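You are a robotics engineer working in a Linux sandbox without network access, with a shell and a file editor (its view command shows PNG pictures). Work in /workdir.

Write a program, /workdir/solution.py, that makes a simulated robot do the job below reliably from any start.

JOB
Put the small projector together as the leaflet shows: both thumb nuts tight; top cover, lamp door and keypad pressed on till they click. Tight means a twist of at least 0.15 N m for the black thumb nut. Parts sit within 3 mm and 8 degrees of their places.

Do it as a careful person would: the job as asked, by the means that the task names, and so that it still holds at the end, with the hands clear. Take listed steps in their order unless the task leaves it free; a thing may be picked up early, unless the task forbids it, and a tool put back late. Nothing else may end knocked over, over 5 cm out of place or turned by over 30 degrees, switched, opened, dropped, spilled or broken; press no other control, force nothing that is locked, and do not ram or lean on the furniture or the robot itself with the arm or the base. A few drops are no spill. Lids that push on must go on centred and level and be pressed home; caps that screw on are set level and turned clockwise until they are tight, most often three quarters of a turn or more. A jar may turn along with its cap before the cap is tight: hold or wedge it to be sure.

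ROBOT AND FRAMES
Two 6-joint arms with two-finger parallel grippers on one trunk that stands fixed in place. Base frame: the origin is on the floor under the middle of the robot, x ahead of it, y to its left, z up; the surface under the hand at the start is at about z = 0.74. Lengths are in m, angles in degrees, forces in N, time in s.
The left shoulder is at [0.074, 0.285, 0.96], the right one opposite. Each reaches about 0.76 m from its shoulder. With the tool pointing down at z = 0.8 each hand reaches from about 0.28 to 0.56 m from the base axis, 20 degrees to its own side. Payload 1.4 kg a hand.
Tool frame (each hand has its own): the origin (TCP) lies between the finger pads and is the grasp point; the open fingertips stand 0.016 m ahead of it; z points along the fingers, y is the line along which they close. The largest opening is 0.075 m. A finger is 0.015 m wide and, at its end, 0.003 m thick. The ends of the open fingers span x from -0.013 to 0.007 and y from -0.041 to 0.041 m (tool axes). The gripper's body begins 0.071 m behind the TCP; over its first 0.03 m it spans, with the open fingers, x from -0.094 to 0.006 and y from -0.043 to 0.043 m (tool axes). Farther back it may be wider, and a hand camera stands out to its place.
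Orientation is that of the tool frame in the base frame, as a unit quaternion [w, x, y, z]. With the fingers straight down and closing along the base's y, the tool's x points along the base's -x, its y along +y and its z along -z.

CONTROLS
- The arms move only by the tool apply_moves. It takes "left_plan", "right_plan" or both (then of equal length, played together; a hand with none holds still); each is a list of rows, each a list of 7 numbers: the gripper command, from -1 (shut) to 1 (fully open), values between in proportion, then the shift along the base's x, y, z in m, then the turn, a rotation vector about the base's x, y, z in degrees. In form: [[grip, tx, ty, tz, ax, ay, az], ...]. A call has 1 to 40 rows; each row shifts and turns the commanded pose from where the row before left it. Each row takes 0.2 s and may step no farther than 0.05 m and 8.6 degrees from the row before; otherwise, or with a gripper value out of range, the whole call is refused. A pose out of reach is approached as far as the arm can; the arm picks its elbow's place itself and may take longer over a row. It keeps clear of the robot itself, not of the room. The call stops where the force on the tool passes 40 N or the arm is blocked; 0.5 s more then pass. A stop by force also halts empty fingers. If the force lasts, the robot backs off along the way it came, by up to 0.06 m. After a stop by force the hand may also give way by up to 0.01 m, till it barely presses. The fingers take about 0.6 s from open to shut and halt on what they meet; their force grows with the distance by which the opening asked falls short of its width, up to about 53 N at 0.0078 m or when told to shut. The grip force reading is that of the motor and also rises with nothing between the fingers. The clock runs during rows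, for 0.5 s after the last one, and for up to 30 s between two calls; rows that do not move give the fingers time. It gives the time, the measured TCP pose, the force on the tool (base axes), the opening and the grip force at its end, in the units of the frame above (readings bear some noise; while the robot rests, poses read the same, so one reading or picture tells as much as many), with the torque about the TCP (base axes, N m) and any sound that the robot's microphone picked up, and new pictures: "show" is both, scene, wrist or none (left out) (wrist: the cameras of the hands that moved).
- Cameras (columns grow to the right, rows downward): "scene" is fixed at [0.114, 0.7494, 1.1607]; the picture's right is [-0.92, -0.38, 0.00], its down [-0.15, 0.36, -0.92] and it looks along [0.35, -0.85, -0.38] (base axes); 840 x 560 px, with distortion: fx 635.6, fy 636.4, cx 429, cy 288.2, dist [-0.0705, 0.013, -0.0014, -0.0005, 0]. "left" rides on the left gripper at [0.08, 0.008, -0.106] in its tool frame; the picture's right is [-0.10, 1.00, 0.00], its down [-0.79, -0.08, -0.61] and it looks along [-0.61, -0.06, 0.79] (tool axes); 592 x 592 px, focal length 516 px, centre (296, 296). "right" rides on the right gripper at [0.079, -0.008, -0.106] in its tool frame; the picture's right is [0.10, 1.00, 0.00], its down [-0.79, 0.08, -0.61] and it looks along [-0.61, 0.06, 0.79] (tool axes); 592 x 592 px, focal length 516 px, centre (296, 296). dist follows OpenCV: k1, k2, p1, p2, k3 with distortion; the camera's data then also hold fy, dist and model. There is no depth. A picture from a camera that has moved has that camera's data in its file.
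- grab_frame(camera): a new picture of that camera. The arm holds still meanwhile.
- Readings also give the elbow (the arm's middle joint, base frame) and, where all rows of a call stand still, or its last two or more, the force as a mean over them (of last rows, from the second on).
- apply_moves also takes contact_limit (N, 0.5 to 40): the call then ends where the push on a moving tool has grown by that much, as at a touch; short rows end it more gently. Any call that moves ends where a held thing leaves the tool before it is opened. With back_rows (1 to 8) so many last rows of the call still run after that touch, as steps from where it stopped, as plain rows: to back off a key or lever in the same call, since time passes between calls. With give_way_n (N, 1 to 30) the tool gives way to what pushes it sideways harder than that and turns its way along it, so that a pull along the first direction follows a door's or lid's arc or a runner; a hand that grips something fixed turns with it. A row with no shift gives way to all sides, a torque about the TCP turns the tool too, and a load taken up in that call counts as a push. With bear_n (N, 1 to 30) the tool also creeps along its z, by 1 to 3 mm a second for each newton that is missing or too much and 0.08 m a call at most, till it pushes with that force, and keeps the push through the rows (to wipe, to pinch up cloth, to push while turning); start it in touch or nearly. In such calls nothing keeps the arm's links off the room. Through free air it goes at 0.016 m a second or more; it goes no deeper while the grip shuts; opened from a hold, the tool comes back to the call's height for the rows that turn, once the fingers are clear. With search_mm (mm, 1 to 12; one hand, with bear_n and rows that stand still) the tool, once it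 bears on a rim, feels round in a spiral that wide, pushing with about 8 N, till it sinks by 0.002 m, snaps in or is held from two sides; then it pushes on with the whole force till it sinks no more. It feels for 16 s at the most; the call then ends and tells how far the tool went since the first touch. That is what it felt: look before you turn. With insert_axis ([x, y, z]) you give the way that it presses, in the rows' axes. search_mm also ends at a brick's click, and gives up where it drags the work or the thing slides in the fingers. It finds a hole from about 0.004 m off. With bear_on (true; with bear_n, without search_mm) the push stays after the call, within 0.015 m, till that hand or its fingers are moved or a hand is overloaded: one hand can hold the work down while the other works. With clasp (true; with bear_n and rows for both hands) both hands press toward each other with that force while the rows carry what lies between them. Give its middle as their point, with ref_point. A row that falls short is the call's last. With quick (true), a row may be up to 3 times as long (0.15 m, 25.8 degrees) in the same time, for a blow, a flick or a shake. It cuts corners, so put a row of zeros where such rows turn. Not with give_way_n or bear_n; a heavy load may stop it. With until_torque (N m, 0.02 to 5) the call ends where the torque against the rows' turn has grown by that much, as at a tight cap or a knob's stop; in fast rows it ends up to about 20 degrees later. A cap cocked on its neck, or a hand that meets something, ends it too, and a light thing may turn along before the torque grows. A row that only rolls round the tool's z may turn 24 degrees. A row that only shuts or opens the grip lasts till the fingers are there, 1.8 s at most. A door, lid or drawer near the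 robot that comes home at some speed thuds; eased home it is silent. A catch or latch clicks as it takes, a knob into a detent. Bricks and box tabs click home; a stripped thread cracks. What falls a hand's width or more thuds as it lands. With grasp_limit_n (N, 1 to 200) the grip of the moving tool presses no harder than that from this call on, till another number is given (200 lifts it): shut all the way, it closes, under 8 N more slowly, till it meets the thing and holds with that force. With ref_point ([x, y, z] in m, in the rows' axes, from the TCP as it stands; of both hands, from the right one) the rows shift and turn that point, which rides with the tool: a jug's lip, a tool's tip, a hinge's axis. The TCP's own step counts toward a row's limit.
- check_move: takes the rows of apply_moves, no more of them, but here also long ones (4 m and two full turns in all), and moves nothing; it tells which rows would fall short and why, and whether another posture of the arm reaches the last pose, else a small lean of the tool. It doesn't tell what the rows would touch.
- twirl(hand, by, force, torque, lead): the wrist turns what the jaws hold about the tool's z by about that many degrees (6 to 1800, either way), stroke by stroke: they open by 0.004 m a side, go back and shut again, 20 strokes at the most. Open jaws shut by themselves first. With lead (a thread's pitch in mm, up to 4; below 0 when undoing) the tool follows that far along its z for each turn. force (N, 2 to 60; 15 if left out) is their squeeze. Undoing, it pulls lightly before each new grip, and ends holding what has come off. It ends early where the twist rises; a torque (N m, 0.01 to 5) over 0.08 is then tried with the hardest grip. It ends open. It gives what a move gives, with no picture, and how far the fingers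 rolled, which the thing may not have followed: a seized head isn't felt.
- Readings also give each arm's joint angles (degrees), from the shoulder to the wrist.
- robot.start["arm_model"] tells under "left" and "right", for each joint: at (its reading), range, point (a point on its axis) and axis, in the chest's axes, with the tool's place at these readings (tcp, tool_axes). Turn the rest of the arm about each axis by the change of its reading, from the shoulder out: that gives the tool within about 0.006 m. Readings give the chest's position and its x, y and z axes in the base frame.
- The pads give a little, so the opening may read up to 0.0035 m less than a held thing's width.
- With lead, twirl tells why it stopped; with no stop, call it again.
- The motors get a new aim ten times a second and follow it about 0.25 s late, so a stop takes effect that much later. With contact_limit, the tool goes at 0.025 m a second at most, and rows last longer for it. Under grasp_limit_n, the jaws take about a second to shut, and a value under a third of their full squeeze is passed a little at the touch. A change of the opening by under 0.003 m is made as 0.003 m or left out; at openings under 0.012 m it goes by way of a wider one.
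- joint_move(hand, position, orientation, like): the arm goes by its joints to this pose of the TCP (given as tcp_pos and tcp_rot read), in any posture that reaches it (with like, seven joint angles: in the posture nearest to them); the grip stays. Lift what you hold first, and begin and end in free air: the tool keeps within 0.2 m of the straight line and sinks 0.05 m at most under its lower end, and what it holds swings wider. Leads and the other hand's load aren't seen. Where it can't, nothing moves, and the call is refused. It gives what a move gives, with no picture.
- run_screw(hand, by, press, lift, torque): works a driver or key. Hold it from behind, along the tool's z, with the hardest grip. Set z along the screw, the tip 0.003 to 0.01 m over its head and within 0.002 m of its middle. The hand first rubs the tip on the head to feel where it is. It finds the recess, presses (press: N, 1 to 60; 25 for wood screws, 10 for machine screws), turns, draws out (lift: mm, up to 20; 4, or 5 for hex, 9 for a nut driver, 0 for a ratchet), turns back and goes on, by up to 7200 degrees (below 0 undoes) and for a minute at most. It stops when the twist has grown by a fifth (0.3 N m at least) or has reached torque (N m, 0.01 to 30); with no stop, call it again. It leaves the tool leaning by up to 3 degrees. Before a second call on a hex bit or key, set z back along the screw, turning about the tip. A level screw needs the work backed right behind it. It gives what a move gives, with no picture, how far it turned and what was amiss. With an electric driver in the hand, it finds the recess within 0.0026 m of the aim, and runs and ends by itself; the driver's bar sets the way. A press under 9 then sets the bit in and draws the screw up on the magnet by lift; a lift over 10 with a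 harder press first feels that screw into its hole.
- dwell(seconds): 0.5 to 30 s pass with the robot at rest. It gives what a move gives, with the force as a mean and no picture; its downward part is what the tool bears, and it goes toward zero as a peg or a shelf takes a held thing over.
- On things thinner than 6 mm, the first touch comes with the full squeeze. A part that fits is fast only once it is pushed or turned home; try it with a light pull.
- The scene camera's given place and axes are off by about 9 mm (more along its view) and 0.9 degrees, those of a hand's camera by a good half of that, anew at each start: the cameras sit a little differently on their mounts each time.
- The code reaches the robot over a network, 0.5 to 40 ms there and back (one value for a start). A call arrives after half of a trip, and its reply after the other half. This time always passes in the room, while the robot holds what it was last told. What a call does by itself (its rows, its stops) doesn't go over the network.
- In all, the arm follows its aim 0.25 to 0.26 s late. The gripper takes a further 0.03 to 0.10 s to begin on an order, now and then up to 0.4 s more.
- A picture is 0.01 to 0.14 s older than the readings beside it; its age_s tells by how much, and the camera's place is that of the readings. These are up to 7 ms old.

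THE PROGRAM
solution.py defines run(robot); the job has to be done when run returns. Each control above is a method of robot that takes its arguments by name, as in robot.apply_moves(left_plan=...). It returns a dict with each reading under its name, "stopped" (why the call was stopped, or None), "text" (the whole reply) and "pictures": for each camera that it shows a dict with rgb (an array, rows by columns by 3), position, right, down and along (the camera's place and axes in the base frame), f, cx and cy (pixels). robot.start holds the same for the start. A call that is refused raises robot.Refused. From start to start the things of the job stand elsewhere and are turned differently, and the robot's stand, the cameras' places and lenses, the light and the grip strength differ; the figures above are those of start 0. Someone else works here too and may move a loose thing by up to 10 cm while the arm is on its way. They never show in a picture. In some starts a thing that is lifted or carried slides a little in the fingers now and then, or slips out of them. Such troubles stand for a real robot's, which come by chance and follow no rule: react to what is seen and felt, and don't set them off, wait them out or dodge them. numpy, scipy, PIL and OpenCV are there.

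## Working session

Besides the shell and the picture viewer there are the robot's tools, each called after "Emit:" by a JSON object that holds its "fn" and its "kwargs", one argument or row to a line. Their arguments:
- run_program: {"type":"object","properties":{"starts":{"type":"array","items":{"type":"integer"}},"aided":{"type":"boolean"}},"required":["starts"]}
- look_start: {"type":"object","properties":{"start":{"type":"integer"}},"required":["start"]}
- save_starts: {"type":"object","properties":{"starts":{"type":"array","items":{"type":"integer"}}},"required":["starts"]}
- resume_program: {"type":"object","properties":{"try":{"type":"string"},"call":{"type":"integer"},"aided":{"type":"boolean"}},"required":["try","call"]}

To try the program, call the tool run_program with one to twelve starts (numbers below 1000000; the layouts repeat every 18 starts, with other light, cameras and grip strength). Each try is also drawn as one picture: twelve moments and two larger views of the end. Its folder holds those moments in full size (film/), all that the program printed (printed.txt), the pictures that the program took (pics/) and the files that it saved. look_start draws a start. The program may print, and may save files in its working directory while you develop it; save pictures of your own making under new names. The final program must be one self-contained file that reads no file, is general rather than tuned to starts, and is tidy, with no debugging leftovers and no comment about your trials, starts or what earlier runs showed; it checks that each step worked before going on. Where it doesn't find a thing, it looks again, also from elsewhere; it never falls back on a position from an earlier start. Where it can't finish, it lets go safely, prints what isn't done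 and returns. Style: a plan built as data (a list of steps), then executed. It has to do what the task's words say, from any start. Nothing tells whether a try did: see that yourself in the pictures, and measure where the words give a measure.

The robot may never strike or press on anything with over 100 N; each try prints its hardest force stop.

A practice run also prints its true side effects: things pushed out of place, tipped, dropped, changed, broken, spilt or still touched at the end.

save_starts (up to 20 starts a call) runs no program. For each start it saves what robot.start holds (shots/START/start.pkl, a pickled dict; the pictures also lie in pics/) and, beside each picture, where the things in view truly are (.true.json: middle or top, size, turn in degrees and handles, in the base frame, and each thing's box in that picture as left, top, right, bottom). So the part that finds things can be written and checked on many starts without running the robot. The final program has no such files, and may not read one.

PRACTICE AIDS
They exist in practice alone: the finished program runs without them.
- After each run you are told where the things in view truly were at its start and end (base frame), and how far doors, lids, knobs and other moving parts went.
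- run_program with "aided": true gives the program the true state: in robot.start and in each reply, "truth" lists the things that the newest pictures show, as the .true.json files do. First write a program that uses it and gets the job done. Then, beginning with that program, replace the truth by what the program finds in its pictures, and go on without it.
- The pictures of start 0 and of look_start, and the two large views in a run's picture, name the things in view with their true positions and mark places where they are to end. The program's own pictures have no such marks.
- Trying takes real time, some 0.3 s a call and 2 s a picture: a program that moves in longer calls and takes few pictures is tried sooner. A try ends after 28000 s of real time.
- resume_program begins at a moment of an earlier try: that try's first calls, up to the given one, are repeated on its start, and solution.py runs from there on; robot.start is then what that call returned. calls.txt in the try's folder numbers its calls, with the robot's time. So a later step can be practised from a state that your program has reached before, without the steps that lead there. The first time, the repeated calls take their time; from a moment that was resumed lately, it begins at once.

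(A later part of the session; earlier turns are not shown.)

```bash
cd /workdir && ls && wc -l src/*.py dev/*.py && cat dev/e9.py && cat dev/aided.py
```

```text
case_fit.pkl
case_fit2.pkl
crop.py
d0
d1
dev
err.pkl
kin0.py
layouts.txt
mk.sh
mkr.sh
mont.py
pics
runs
shots
shots0.pkl
shots1.pkl
shots6.pkl
shots8.pkl
solution.py
src
start0
t.py
v
   146 src/a_geom.py
    99 src/b_solids.py
   167 src/c_parts.py
   218 src/d_fit.py
   213 src/e_map.py
   108 src/f_room.py
   182 src/g_arm.py
   279 src/h_plan.py
   232 src/j_job.py
    20 dev/aid.py
    51 dev/aided.py
     3 dev/all.py
    41 dev/base.py
    12 dev/cr.py
    37 dev/dry.py
    11 dev/e1.py
    47 dev/e2.py
    34 dev/e3.py
    23 dev/e4.py
    35 dev/e5.py
    41 dev/e6.py
    59 dev/e7.py
     7 dev/e8.py
    18 dev/e9.py
    17 dev/err1.py
    30 dev/err2.py
    21 dev/lay.py
    31 dev/mcase.py
    34 dev/mcase2.py
    32 dev/mfinger.py
    86 dev/mparts.py
    16 dev/mv0.py
    38 dev/mv1.py
    14 dev/show.py
    14 dev/t_mount.py
    64 dev/trace.py
    57 dev/vis.py
  2537 total
def nuts_truth(job):
    tr=job.robot.grab_frame(camera='scene')['truth']; say('   T',[(t['name'][-4:],t['centre'],t['yaw'],t['tilt'],t['foot_top_z'][0]) for t in tr if t['name'] in(TN['case'],TN['nut'])])
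def run(robot):
    robot=Proxy(robot); job,_=restore(robot,BLOB); w=job.world
    try:
        for n in('spacer 1','spacer 2','video'): w[n].local[2,3]+=.001
        t=w['nut 1']; seat=SEATS['nut 1']; case=w['case']; goal=None
        while goal is None: arm,goal=job.hop(t,lambda:copies('nut',case.T@seat.S),lambda a,P:seat_cost(a,'nut',P))
        S=min(copies('nut',seat.S),key=lambda S:gap_between(case.T@S,goal)[1]); goal=job.line_up(arm,S); h=arm.hand
        for d in(0.002,-0.002,-0.006):
            arm.go(goal(seat.entry+d),pace=.06); say('cmd',d,twist(arm.T,goal(0)),arm.reply[h+'_contact_force'],arm.reply[h+'_wrist_torque'])
        job.see(arm); nuts_truth(job); dump(job,'state20.pkl',20)
        for k in range(4):
            q0=arm.reply[h+'_joint angles']; o=robot.twirl(hand=h,by=360,force=15,torque=0.2,lead=1.0); arm.take_in(o); arm.resync()
            if k==0: print(o['text'])
            say('twirl',twist(arm.T,goal(0)),o[h+'_opening'],o[h+'_wrist_torque'],q0[-1],o[h+'_joint angles'][-1]); nuts_truth(job); robot.grab_frame(camera=h)
    except Exception: traceback.print_exc(file=__import__('sys').stdout)
    finally: finish()
TN={'case':'projector bottom case','cover':'projector top cover','holder':'slotted module holder','wheel':'colour wheel cassette','optics':'optical unit','fan':'exhaust fan','lamp':'lamp cartridge','ballast':'ballast card','blower':'lamp blower','mains':'mains board','filter':'pleated filter','speaker':'small loudspeaker','spacer':'board spacer','video':'video board','nut':'black thumb nut','keypad':'keypad','door':'lamp door'}
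def true_pose(k,t):
    T=flat(*t['centre'][:2],t['foot_top_z'][0],t['yaw'])
    return T@flat(0,0.0185,0) if k=='optics' else T
def detect_truth(job):
    w=job.world
    for t in DEV['truth'] or []:
        k=[k for k,n in TN.items() if n==t['name']]
        if not k: continue
        k=k[0]; T=true_pose(k,t); mine=[x for x in w.things.values() if x.sort==k]
        if any(x.known and (len(mine)==1 or gap_between(x.T,T)[0]<.015) for x in mine): continue
        x=[x for x in mine if not x.known]
        if x: w.put(x[0],T,np.array([1,1,.2,.1,.1,.7])); say('   truth',x[0].name,t['centre'],t['size'],t['yaw'],t['tilt'],t['foot_top_z'])
def mark_bench(job,view):
    g=job.bench.points.reshape(-1,2); px=view.project(np.c_[g,np.full(len(g),BENCH)]); ok=view.inside(px,2)&(carry(inv(view.camera),np.c_[g,np.full(len(g),BENCH)])[:,2]>.05)
    r,gr,b=view.rgb[px[ok,1].astype(int),px[ok,0].astype(int)].T
    job.bench.bare.reshape(-1)[np.flatnonzero(ok)[(gr>60)&(r<.87*gr)&(r>.5*gr)&(b>1.15*gr)&(b<1.6*gr)]]=1
def survey(job):
    for h in('left','right'):
        a=job.arms[h]; job.park(a)
    for h in('left','right'):
        a=job.arms[h]; v=a.look(); s,a.eye.fingers=a.find_fingers(v); job.world.aim(v); detect_truth(job)
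    job.robot.grab_frame(camera='scene'); detect_truth(job)
    for side in(1,-1):
        for x,y in((.3,.5),(.5,.5),(.68,.45),(.68,.15),(.5,.15),(.32,.15)):
            a=job.look_at(np.array([x,y*side,BENCH]))
            if a: job.see(a); detect_truth(job); mark_bench(job,job.view)
    job.bench.bare|=job.bench.covered([(t.shape,t.T) for t in job.world.known()])
    say('missing',[t.name for t in job.world.things.values() if not t.known]); cv2.imwrite('bench.png',job.bench.bare[::-1,::-1]*255)
def find_(job,thing):
    for p in (thing.last[:3,3],):
        a=job.look_at(p,.3); job.see(a); detect_truth(job)
    if not thing.known: job.robot.grab_frame(camera='scene'); detect_truth(job)
    if not thing.known: raise RuntimeError('lost '+thing.name)
Job.find=find_
def report(job):
    tr=job.robot.grab_frame(camera='scene')['truth']; c=[true_pose('case',t) for t in tr if t['name']==TN['case']]
    for t in tr:
        k=[k for k,n in TN.items() if n==t['name']]
        if c and k and gap_between(true_pose(k[0],t),c[0])[0]<.13: L=inv(c[0])@true_pose(k[0],t); print('   TRUE',k[0],L[:3,3]*1000,round(yaw_of(L)),t['tilt'],t['size'])
def steps(job,plan,first=0):
    for i,(f,*a) in list(enumerate(plan))[first:]:
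        say('STEP',i,f,a); dump(job,f'state{i}.pkl',i); job.shunned=[]
        for n in range(10):
            try:
                if getattr(job,f)(*a): break
            except Trouble as e:
                say('  TROUBLE',e); job.recover()
                if isinstance(e,Lost): t=e.thing; t.last=t.T; t.local=None; t.parent=None
        else: raise RuntimeError('gave up')
    dump(job,f'state{len(plan)}.pkl',len(plan))
```

```bash
cd /workdir && cat src/a_geom.py src/b_solids.py src/c_parts.py
```

```text
import functools
import itertools

import numpy as np
import cv2
from scipy.spatial.transform import Rotation


# ---------------------------------------------------------------- geometry

def turn(vector):
    """Rotation matrix of a rotation vector in degrees."""
    return cv2.Rodrigues(np.radians(np.asarray(vector, float)))[0]


def turn_of(matrix):
    """Rotation vector in degrees of a rotation matrix or a pose."""
    return Rotation.from_matrix(matrix[:3, :3]).as_rotvec(degrees=True)


def rx(a):
    c, s = np.cos(np.radians(a)), np.sin(np.radians(a))
    return np.array([[1, 0, 0], [0, c, -s], [0, s, c]])


def ry(a):
    c, s = np.cos(np.radians(a)), np.sin(np.radians(a))
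    return np.array([[c, 0, s], [0, 1, 0], [-s, 0, c]])


def rz(a):
    c, s = np.cos(np.radians(a)), np.sin(np.radians(a))
    return np.array([[c, -s, 0], [s, c, 0], [0, 0, 1]])


def pose(p=(0, 0, 0), R=np.eye(3)):
    T = np.eye(4)
    T[:3, :3], T[:3, 3] = R, p
    return T


def flat(x, y, z, yaw=0.0):
    return pose((x, y, z), rz(yaw))


def inv(T):
    return pose(-T[:3, :3].T @ T[:3, 3], T[:3, :3].T)


def carry(T, points):
    return np.asarray(points, float) @ T[:3, :3].T + T[:3, 3]


def shifted(T, by):
    return pose(T[:3, 3] + by, T[:3, :3])


def raised(T, by):
    return shifted(T, (0, 0, by))


def yaw_of(T):
    return np.degrees(np.arctan2(T[1, 0] - T[0, 1], T[0, 0] + T[1, 1]))


def lean_of(T):
    return np.degrees(np.arccos(np.clip(T[2, 2], -1, 1)))


def wrap(angle, period=360.0):
    return (angle + period / 2) % period - period / 2


def length(v):
    return float(np.linalg.norm(v))


def gap_between(A, B):
    """Distance and angle between two poses."""
    return length(A[:3, 3] - B[:3, 3]), length(turn_of(A[:3, :3] @ B[:3, :3].T))


def blend(A, B, t):
    R = turn(t * turn_of(B[:3, :3] @ A[:3, :3].T)) @ A[:3, :3]
    return pose(A[:3, 3] + t * (B[:3, 3] - A[:3, 3]), R)


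# -------------------------------------------------------------- kinematics

SIDES = {"left": 1, "right": -1}
UPPER_ARM, FOREARM, FOREARM_RISE = 0.264, 0.245, 0.06
SHOULDER_OUT, WRIST_LINK, HAND_LENGTH, HAND_OFFSET = 0.02, 0.074, 0.1663, 0.044
JOINT_LOW = np.array([-148.0, -88, 2, -88, 2, -118])
JOINT_HIGH = np.array([173.0, 118, 175, 88, 178, 118])
TOOL_IN_WRIST = np.array([[0.0, 0, 1], [0, 1, 0], [-1, 0, 0]])
DOWN = np.diag([-1.0, 1, -1])


def shoulder(side):
    return np.array([0.06, 0.3 * side, 0.96])


def posture_of(side, T):
    """A tool pose, or an array of them, as heading, wrist radius, wrist height, pitch, swing and roll."""
    x, y, z, p = np.moveaxis(T[..., :3, :], (-1, -2), (0, 1))
    w = [p[k] - HAND_LENGTH * z[k] - HAND_OFFSET * x[k] - shoulder(side)[k] for k in range(3)]
    heading = np.arctan2(w[1], w[0])
    c, s = np.cos(heading), np.sin(heading)
    pitch = np.arctan2(-z[2], c * z[0] + s * z[1])
    swing = np.arcsin(np.clip(c * z[1] - s * z[0], -1, 1))
    ahead, aside, cp, sp = c * y[0] + s * y[1], c * y[1] - s * y[0], np.cos(pitch), np.sin(pitch)
    roll = np.arctan2(sp * ahead + cp * y[2], np.cos(swing) * aside + np.sin(swing) * (sp * y[2] - cp * ahead))
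    radius = np.hypot(w[0], w[1]) - SHOULDER_OUT - WRIST_LINK * cp
    return np.array([np.degrees(heading), radius, w[2] + WRIST_LINK * sp, *np.degrees([pitch, swing, roll])])


def pose_of(side, posture):
    heading, radius, height, pitch, swing, roll = posture
    R = rz(heading)
    p = shoulder(side) + R @ (radius + SHOULDER_OUT, 0, height)
    R = R @ ry(pitch)
    p = p + R[:, 0] * WRIST_LINK
    R = R @ rz(swing) @ rx(roll)
    return pose(p + R @ (HAND_LENGTH, 0, -HAND_OFFSET), R @ TOOL_IN_WRIST)


def joints_of(side, T):
    return joints_at(side, posture_of(side, T))


def joints_at(side, posture):
    """Joint angles for a posture, with the arm straight where it is out of reach."""
    heading, radius, height, pitch, swing, roll = posture
    fore = np.hypot(FOREARM, FOREARM_RISE)
    cosine = np.clip((radius ** 2 + height ** 2 - UPPER_ARM ** 2 - fore ** 2) / (2 * UPPER_ARM * fore), -1, 1)
    bend = np.arccos(cosine)
    lift = np.degrees(np.arctan2(radius, height) - np.arctan2(fore * np.sin(bend), UPPER_ARM + fore * cosine))
    elbow = np.degrees(bend + np.arctan2(FOREARM_RISE, FOREARM))
    return np.array([-side * heading, lift, elbow, pitch - lift - elbow + 90, 90 + side * swing, -side * roll])


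def tool_of(side, q):
    wrist = ry(q[1]) @ (0, 0, UPPER_ARM) + ry(q[1] + q[2] - 90) @ (FOREARM, 0, FOREARM_RISE)
    return pose_of(side, (-side * q[0], wrist[0], wrist[2], q[1] + q[2] + q[3] - 90,
                          side * (q[4] - 90), -side * q[5]))


# ------------------------------------------------------------ solid models

class Solid:
    """A convex body between two rings of corners; given in mm, kept in m."""

    def __init__(self, first, second, colour, bevel=0.0, trust=1.0):
        first, second = np.asarray(first, float), np.asarray(second, float)
        n = len(first)
        self.corners = np.vstack([first, second]) / 1000
        sides = np.cross(np.roll(second, -1, 0) - first, np.roll(first, -1, 0) - second)
        ends = [np.cross(ring, np.roll(ring, -1, 0)).sum(0) for ring in (first, second)]
        normals = np.vstack([sides, ends])
        middles = np.vstack([(first + np.roll(second, -1, 0)) / 2, first.mean(0), second.mean(0)])
        normals *= np.sign(np.sum(normals * (middles - self.corners.mean(0) * 1000), 1))[:, None]
        self.normals = normals / np.linalg.norm(normals, axis=1)[:, None]
        self.offsets = (self.corners @ self.normals.T).max(0)
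        self.colour, self.bevel, self.trust = colour, bevel / 1000, trust
        after = [(i + 1) % n for i in range(n)]
        self.edges = [(i + n * k, after[i] + n * k, i, n + k, False) for k in (0, 1) for i in range(n)]
        self.edges += [(after[i], after[i] + n, i, after[i], n > 8) for i in range(n)]


def span_of(value):
    return sorted(value) if np.ndim(value) else (-value, value)


def prism(outline, span, colour, axis=2, bevel=0.0, trust=1.0):
    return Solid(*(np.insert(np.asarray(outline, float), axis, end, 1) for end in span_of(span)), colour, bevel, trust)


def rectangle(x, y, z):
    (x0, x1), (y0, y1) = span_of(x), span_of(y)
    return [(x0, y0, z), (x1, y0, z), (x1, y1, z), (x0, y1, z)]


def box(x, y, z, colour, bevel=0.0, trust=1.0):
    return Solid(*(rectangle(x, y, end) for end in span_of(z)), colour, bevel, trust)


def rod(centre, radius, span, colour, axis=2, bevel=0.0, trust=1.0, n=20):
    angles = np.arange(n) * 2 * np.pi / n
    radius = radius * 2 / (1 + np.cos(np.pi / n))
    return prism(np.c_[np.cos(angles), np.sin(angles)] * radius + centre, span, colour, axis, bevel, trust)


class Shape:
    """A thing made of solids, with points along its edges."""

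    def __init__(self, solids, spacing=1.2):
        self.solids = solids
        corners = np.vstack([s.corners for s in solids])
        self.low, self.high = corners.min(0), corners.max(0)
        self.corners = corners
        self.starts = np.cumsum([0] + [len(s.corners) for s in solids])[:-1]
        self.first_face = np.cumsum([0] + [len(s.normals) for s in solids])
        self.normals = np.vstack([s.normals for s in solids])
        self.colours = np.vstack([np.tile(s.colour, (len(s.normals), 1)) for s in solids]).astype(float)
        self.owner = np.repeat(np.arange(len(solids)), np.diff(self.first_face))
        rows = []
        for index, s in enumerate(solids):
            for a, b, f, g, smooth in s.edges if s.trust else ():
                along = s.corners[b] - s.corners[a]
                size = length(along) * 1000
                if size < 0.3:
                    continue
                n = max(1, int(size / spacing))
                for t in (np.arange(n) + 0.5) / n:
                    rows.append([*(s.corners[a] + t * along), *(along / length(along)), *s.normals[f],
                                 *s.normals[g], smooth, s.bevel, s.trust, index])
        self.edge_points = np.array(rows).reshape(-1, 16)

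    def cast(self, T, rays, depth):
        """Faces that rays (x/z, y/z) of a camera meet nearer than depth, which is updated."""
        faces = np.full(len(rays), -1)
        seen = carry(T, self.corners)
        if seen[:, 2].max() < 0.01:
            return faces
        spots = seen[:, :2] / np.maximum(seen[:, 2:], 1e-3)
        low, high = np.minimum.reduceat(spots, self.starts), np.maximum.reduceat(spots, self.starts)
        near = np.flatnonzero(np.all((rays >= low.min(0)) & (rays <= high.max(0)), 1))
        if not len(near):
            return faces
        u, v = rays[near].T
        ways, eye = np.c_[u, v, np.ones(len(u))] @ T[:3, :3], inv(T)[:3, 3]
        for index, s in enumerate(self.solids):
            (u0, v0), (u1, v1) = low[index], high[index]
            k = np.flatnonzero((u >= u0) & (u <= u1) & (v >= v0) & (v <= v1))
            if not len(k):
                continue
            slope = s.normals @ ways[k].T + 1e-12
            t = (s.offsets - s.normals @ eye)[:, None] / slope
            entry = np.where(slope < 0, t, -np.inf)
            face, enter = entry.argmax(0), entry.max(0)
            hit = (enter < np.where(slope > 0, t, np.inf).min(0)) & (enter > 0) & (enter < depth[near[k]])
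            depth[near[k[hit]]] = enter[hit]
            faces[near[k[hit]]] = self.first_face[index] + face[hit]
        return faces



# ---------------------------------------------- the parts and the gripper (mm)

BOTH = (1, -1)
BLACK, CASE_GREY, WHITE, FINGER_GREY = (36, 38, 41), (172, 175, 182), (208, 214, 222), (62, 63, 68)
FEET, FLOOR, BOSS, RIM, STUD_TOP = 5.0, 8.0, 14.0, 23.8, 48.0
BOARD_LEVEL, NUT_LEVEL, COVER_HEIGHT = 38.0, 39.6, 42.0
STUDS = [(-31, 36), (72, 36)]

# bay: middle, half size of the label, its colour, half size of the part, height of the brackets
BAYS = {
    "wheel": ((-8, -28), (5.5, 16), (55, 58, 60), (4, 22), 12),
    "optics": ((35, -28), (22, 8), (112, 114, 118), (28, 23), 5),
    "fan": ((-88, -30), (8, 19), (50, 52, 54), (7.5, 25), 12),
    "lamp": ((-46, -34), (17, 8), (215, 115, 70), (23, 23), 5),
    "blower": ((-66, 28), (17, 8), (70, 92, 158), (23, 23), 5),
    "ballast": ((-60, 63), (22, 4), (135, 55, 55), (28, 2.5), 12),
    "mains": ((20, 36), (34, 8), (165, 137, 75), (40, 25), 5),
    "filter": ((88, -28), (6.5, 19), (215, 218, 214), (5, 25), 12),
    "speaker": ((90, 36), (7.5, 12), (95, 77, 62), (6, 18), 12),
}


def brackets(middle, half, span, colour, trust):
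    """Four corner brackets round a part; those of a slim part join into two clips."""
    (x, y), a, b = middle, half[0] + 0.45, half[1] + 0.45
    leg_x, leg_y = (a, 4) if a < 10 else (4, b) if b < 10 else (7, 7)
    solids = []
    for s in BOTH:
        for t in BOTH:
            solids += [box((x + s * a, x + s * (a + 2.9)), (y + t * (b - leg_y), y + t * (b + 2.9)), span, colour, 0.6, trust),
                       box((x + s * (a - leg_x), x + s * (a + 2.9)), (y + t * b, y + t * (b + 2.9)), span, colour, 0.6, trust)]
    return solids


def case_solids():
    wall = (FLOOR, RIM)
    solids = [box(105, 75, (FEET, FLOOR), CASE_GREY, 0.5), box(105, (72, 75), wall, CASE_GREY, 0.5)]
    solids += [box(x, (-75, -72), wall, CASE_GREY, 0.5) for x in ((-105, 14), (56, 105))]
    solids += [box((s * 102, s * 105), 75, wall, CASE_GREY, 0.5) for s in BOTH]
    solids += [box((s * 95, s * 102), (t * 65, t * 72), (FLOOR, 29.5), CASE_GREY, 0.8) for s in BOTH for t in BOTH]
    for (x, y), (a, b), colour, half, height in BAYS.values():
        solids.append(box((x - a, x + a), (y - b, y + b), (FLOOR, FLOOR + 0.1), colour))
        solids += brackets((x, y), half, (FLOOR, FLOOR + height), CASE_GREY, 0.7)
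    for stud in STUDS:
        solids += [rod(stud, 4.2, (FLOOR, BOSS), CASE_GREY, trust=0.5),
                   rod(stud, 2.4, (FLOOR, STUD_TOP), (200, 202, 205), trust=0.3, n=10)]
    return solids


def cover_solids():
    top = (COVER_HEIGHT - 3, COVER_HEIGHT)
    strips = [(105, (-75, -58.3)), ((-105, -72), (-58.3, -10.3)), ((-20, 105), (-58.3, -10.3)), (105, (-10.3, 22)),
              ((-105, 8.3), (22, 47.8)), ((52.2, 105), (22, 47.8)), (105, (47.8, 75))]
    walls = [(105, (72, 75)), ((-105, 14), (-75, -72)), ((56, 105), (-75, -72)), ((-105, -102), 75), ((102, 105), 75)]
    return ([box(x, y, top, WHITE) for x, y in strips] + [box(x, y, (0, top[0]), WHITE, 0.3) for x, y in walls]
            + [box((14, 56), (-75, -72), (24, top[0]), WHITE, 0.3)])


def holder_solids():
    solids = [box(38, 105, (2.7, FLOOR), (168, 172, 175), 0.5)]
    for slot, half in enumerate([(25, 7.5), (18, 6), (22, 4), (28, 2.5), (25, 5)]):
        solids += brackets((0, 42 * (slot - 2)), half, (FLOOR, 18), (168, 172, 175), 0.3)
    return solids


def optics_solids():
    solids = [box(28, 23, (0, 34), (116, 122, 130), 0.6), box(20, (-2.7, 21.3), (34, 43), (110, 116, 121), trust=0.2)]
    solids += [rod((0, 19), radius, span, colour, 1, bevel) for radius, span, colour, bevel in (
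        (13, (-23, -35), BLACK, 0), (15, (-35, -44.5), (50, 54, 58), 0), (16.4, (-44.5, -60.4), (54, 58, 63), 1))]
    return solids + [rod((s * 22, -16), 2.8, (34, 35), (165, 170, 175), trust=0.2, n=10) for s in BOTH]


def mains_solids():
    solids = [box(40, 25, (0, 2), (135, 115, 72), 0.2), box(13.7, 5.3, (2, 22.5), (48, 50, 48), 0.3),
              box(10.8, 13, (2, 21.3), (165, 148, 62), 1.8, 0.5)]
    for s in BOTH:
        solids += [rod((s * 27, s * 11), 6.7, (2, 20), (58, 66, 100), bevel=0.5),
                   rod((s * 27, s * 11), 5.7, (19, 20.1), (155, 166, 175), trust=0.5),
                   box((s * 19, s * 35), (-s * 7, -s * 17), (2, 16.8), (120, 124, 126), trust=0.3)]
    return solids


def video_solids():
    solids = [box(60, 22, (0, 1.6), (60, 112, 78), 0.1), box(12, 11.7, (1.6, 16), (24, 27, 27))]
    for s in BOTH:
        solids += [box((s * 18.5, s * 31.5), (s * 3.5, s * 16.5), (1.6, 4), (40, 43, 43)),
                   box((s * 18, s * 36), (-s * 12, -s * 18), (1.6, 7), (185, 190, 172), 0.4, 0.3),
                   rod((s * 51.5, 0), 2.8, (1, 1.65), (50, 72, 90), trust=0.3)]
    return solids


def keypad_solids():
    solids = [box(24, 15, (5.3, 12), (42, 45, 50), 0.8), box(21.5, 12.4, (0, 5.3), (16, 20, 26)),
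              rod((0, 0), 5, (11, 12.7), (55, 95, 175))]
    return solids + [box((s * 11, s * 21), (t * 3, t * 11), (11, 12.7), (130, 136, 146), 0.2) for s in BOTH for t in BOTH]


class Kind:
    """A kind of thing: its title, its model, and how many turns about z leave it looking the same."""

    def __init__(self, title, solids, symmetry):
        self.title, self.shape, self.symmetry = title, Shape(solids, 0.8 if len(solids) < 12 else 1.2), symmetry
        self.size = self.shape.high - self.shape.low
        self.middle = (self.shape.high + self.shape.low) / 2


ROUND = 24
KINDS = {
    "case": Kind("bottom case", case_solids(), 1),
    "cover": Kind("top cover", cover_solids(), 1),
    "holder": Kind("module holder", holder_solids(), 1),
    "wheel": Kind("colour wheel", [box(22, 4, (0, 46), BLACK, 0.4), rod((0, 24.5), 17.3, 4.2, (135, 125, 140), 1, trust=0.5),
                                   rod((0, 24.5), 6, 4.4, (195, 198, 195), 1, trust=0.5)], 2),
    "optics": Kind("optical unit", optics_solids(), 1),
    "fan": Kind("exhaust fan", [box(25, 7.5, (0, 50), (30, 33, 37), 0.4),
                                rod((0, 25), 8, (0, -7.6), (165, 175, 180), 1, trust=0.1)], 1),
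    "lamp": Kind("lamp", [box(23, 23, (0, 35), BLACK, 0.4), box(4, 17, (35, 48), (145, 76, 46), 1),
                          rod((0, 18.6), 14.4, 23.3, (103, 150, 200), 0), box(15, 23.3, (9, 29), (108, 116, 120), trust=0)], 2),
    "ballast": Kind("ballast card", [box(28, 2.5, (0, 36), (128, 60, 60), 0.4), box(4.2, 6, (9, 32), (145, 150, 162), 0.5, 0.5)]
                    + [box((s * 6.5, s * 20), 6.1, (8.4, 28), (150, 125, 58), 0.6) for s in BOTH], 2),
    "blower": Kind("blower", [box(23, 23, (0, 15.8), (57, 79, 128), 0.5), rod((0, 0), 19, (15, 16), (64, 69, 75)),
                              rod((0, 0), 9.1, (15, 17), (180, 188, 195))], 4),
    "mains": Kind("mains board", mains_solids(), 2),
    "filter": Kind("filter", [box(25, 5, (0, 42), WHITE, 0.4), box(20.7, 5.1, (4, 37.8), (140, 143, 135))], 2),
    "speaker": Kind("loudspeaker", [box(18, 6, (0, 30), (84, 73, 70), 0.5), rod((0, 15.5), 12.1, 6.2, BLACK, 1)], 2),
    "spacer": Kind("spacer", [rod((0, 0), 6, (0, 24), (210, 218, 222)), rod((0, 0), 2.85, (23, 24.05), (113, 115, 115))], ROUND),
    "video": Kind("video board", video_solids(), 2),
    "nut": Kind("thumb nut", [rod((0, 0), 11.4, (8.4, 18), (36, 39, 43)), rod((0, 0), 7.4, (0, 8.4), (12, 15, 19)),
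                              rod((0, 0), 2.6, (17, 18.05), (7, 7, 8))], ROUND),
    "keypad": Kind("keypad", keypad_solids(), 2),
    "door": Kind("lamp door", [box(28, 26.2, (6, 8), (158, 163, 174), 0.3), box(15, 3.4, (8, 18), (158, 163, 174), 0.8),
                               box(25.5, 23.5, (0, 6), (70, 76, 86), trust=0.3)], 2),
}


class Seat:
    """A part's place: what takes it, its pose there, and from what height (mm) on it is guided."""

    def __init__(self, host, spot, z, yaw, entry):
        self.host, self.S, self.entry = host, flat(spot[0] / 1000, spot[1] / 1000, z / 1000, yaw), entry / 1000
        self.in_case = raised(self.S, RIM / 1000 * (host == "cover"))


SEATS = {name: Seat("case", bay[0], FLOOR, 90 * (bay[3][0] < 10), bay[4]) for name, bay in BAYS.items()}
SEATS.update({f"spacer {k}": Seat("case", stud, BOSS, 0, STUD_TOP - BOSS) for k, stud in enumerate(STUDS, 1)})
SEATS["video"] = Seat("case", np.mean(STUDS, 0), BOARD_LEVEL, 0, STUD_TOP - BOARD_LEVEL)
SEATS.update({f"nut {k}": Seat("case", stud, NUT_LEVEL, 0, STUD_TOP - NUT_LEVEL) for k, stud in enumerate(STUDS, 1)})
SEATS["cover"] = Seat("case", (0, 0), RIM, 0, 5.7)
SEATS["keypad"] = Seat("cover", (30.2, 35), COVER_HEIGHT - 5.3, 0, 5.3)
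SEATS["door"] = Seat("cover", (-46, -34.3), COVER_HEIGHT - 6, 0, 6)

# z, x from, x to, and the y of a finger's inner and outer side beyond half the opening
FINGER_SECTIONS = [(16, -5, 7, 0, 2.5), (0, -18.7, 7.4, 0.5, 5.3), (-12.5, -29.4, 7.7, 0.9, 7.4),
                   (-30, -44, 8.1, 2, 14.1), (-45.6, -64, 8.5, 3, 20.1), (-64.4, -97, 9, 4.2, 26)]


def gripper_shape(opening, margin=0.0):
    """The fingers and their rail in the tool's frame; with a margin they only serve to hide things."""
    half = opening * 500
    solids = [box((-100, 17), 70, (-75, -58), FINGER_GREY, trust=0)]
    for s in BOTH:
        rings = [rectangle((x0 - margin, x1 + margin), (s * (half + y0 - margin), s * (half + y1 + margin)), z + margin)
                 for z, x0, x1, y0, y1 in FINGER_SECTIONS]
        solids += [Solid(rings[k], rings[k + 1], FINGER_GREY, trust=float(k < 3 and not margin)) for k in range(5)]
    return Shape(solids, 0.6)
```

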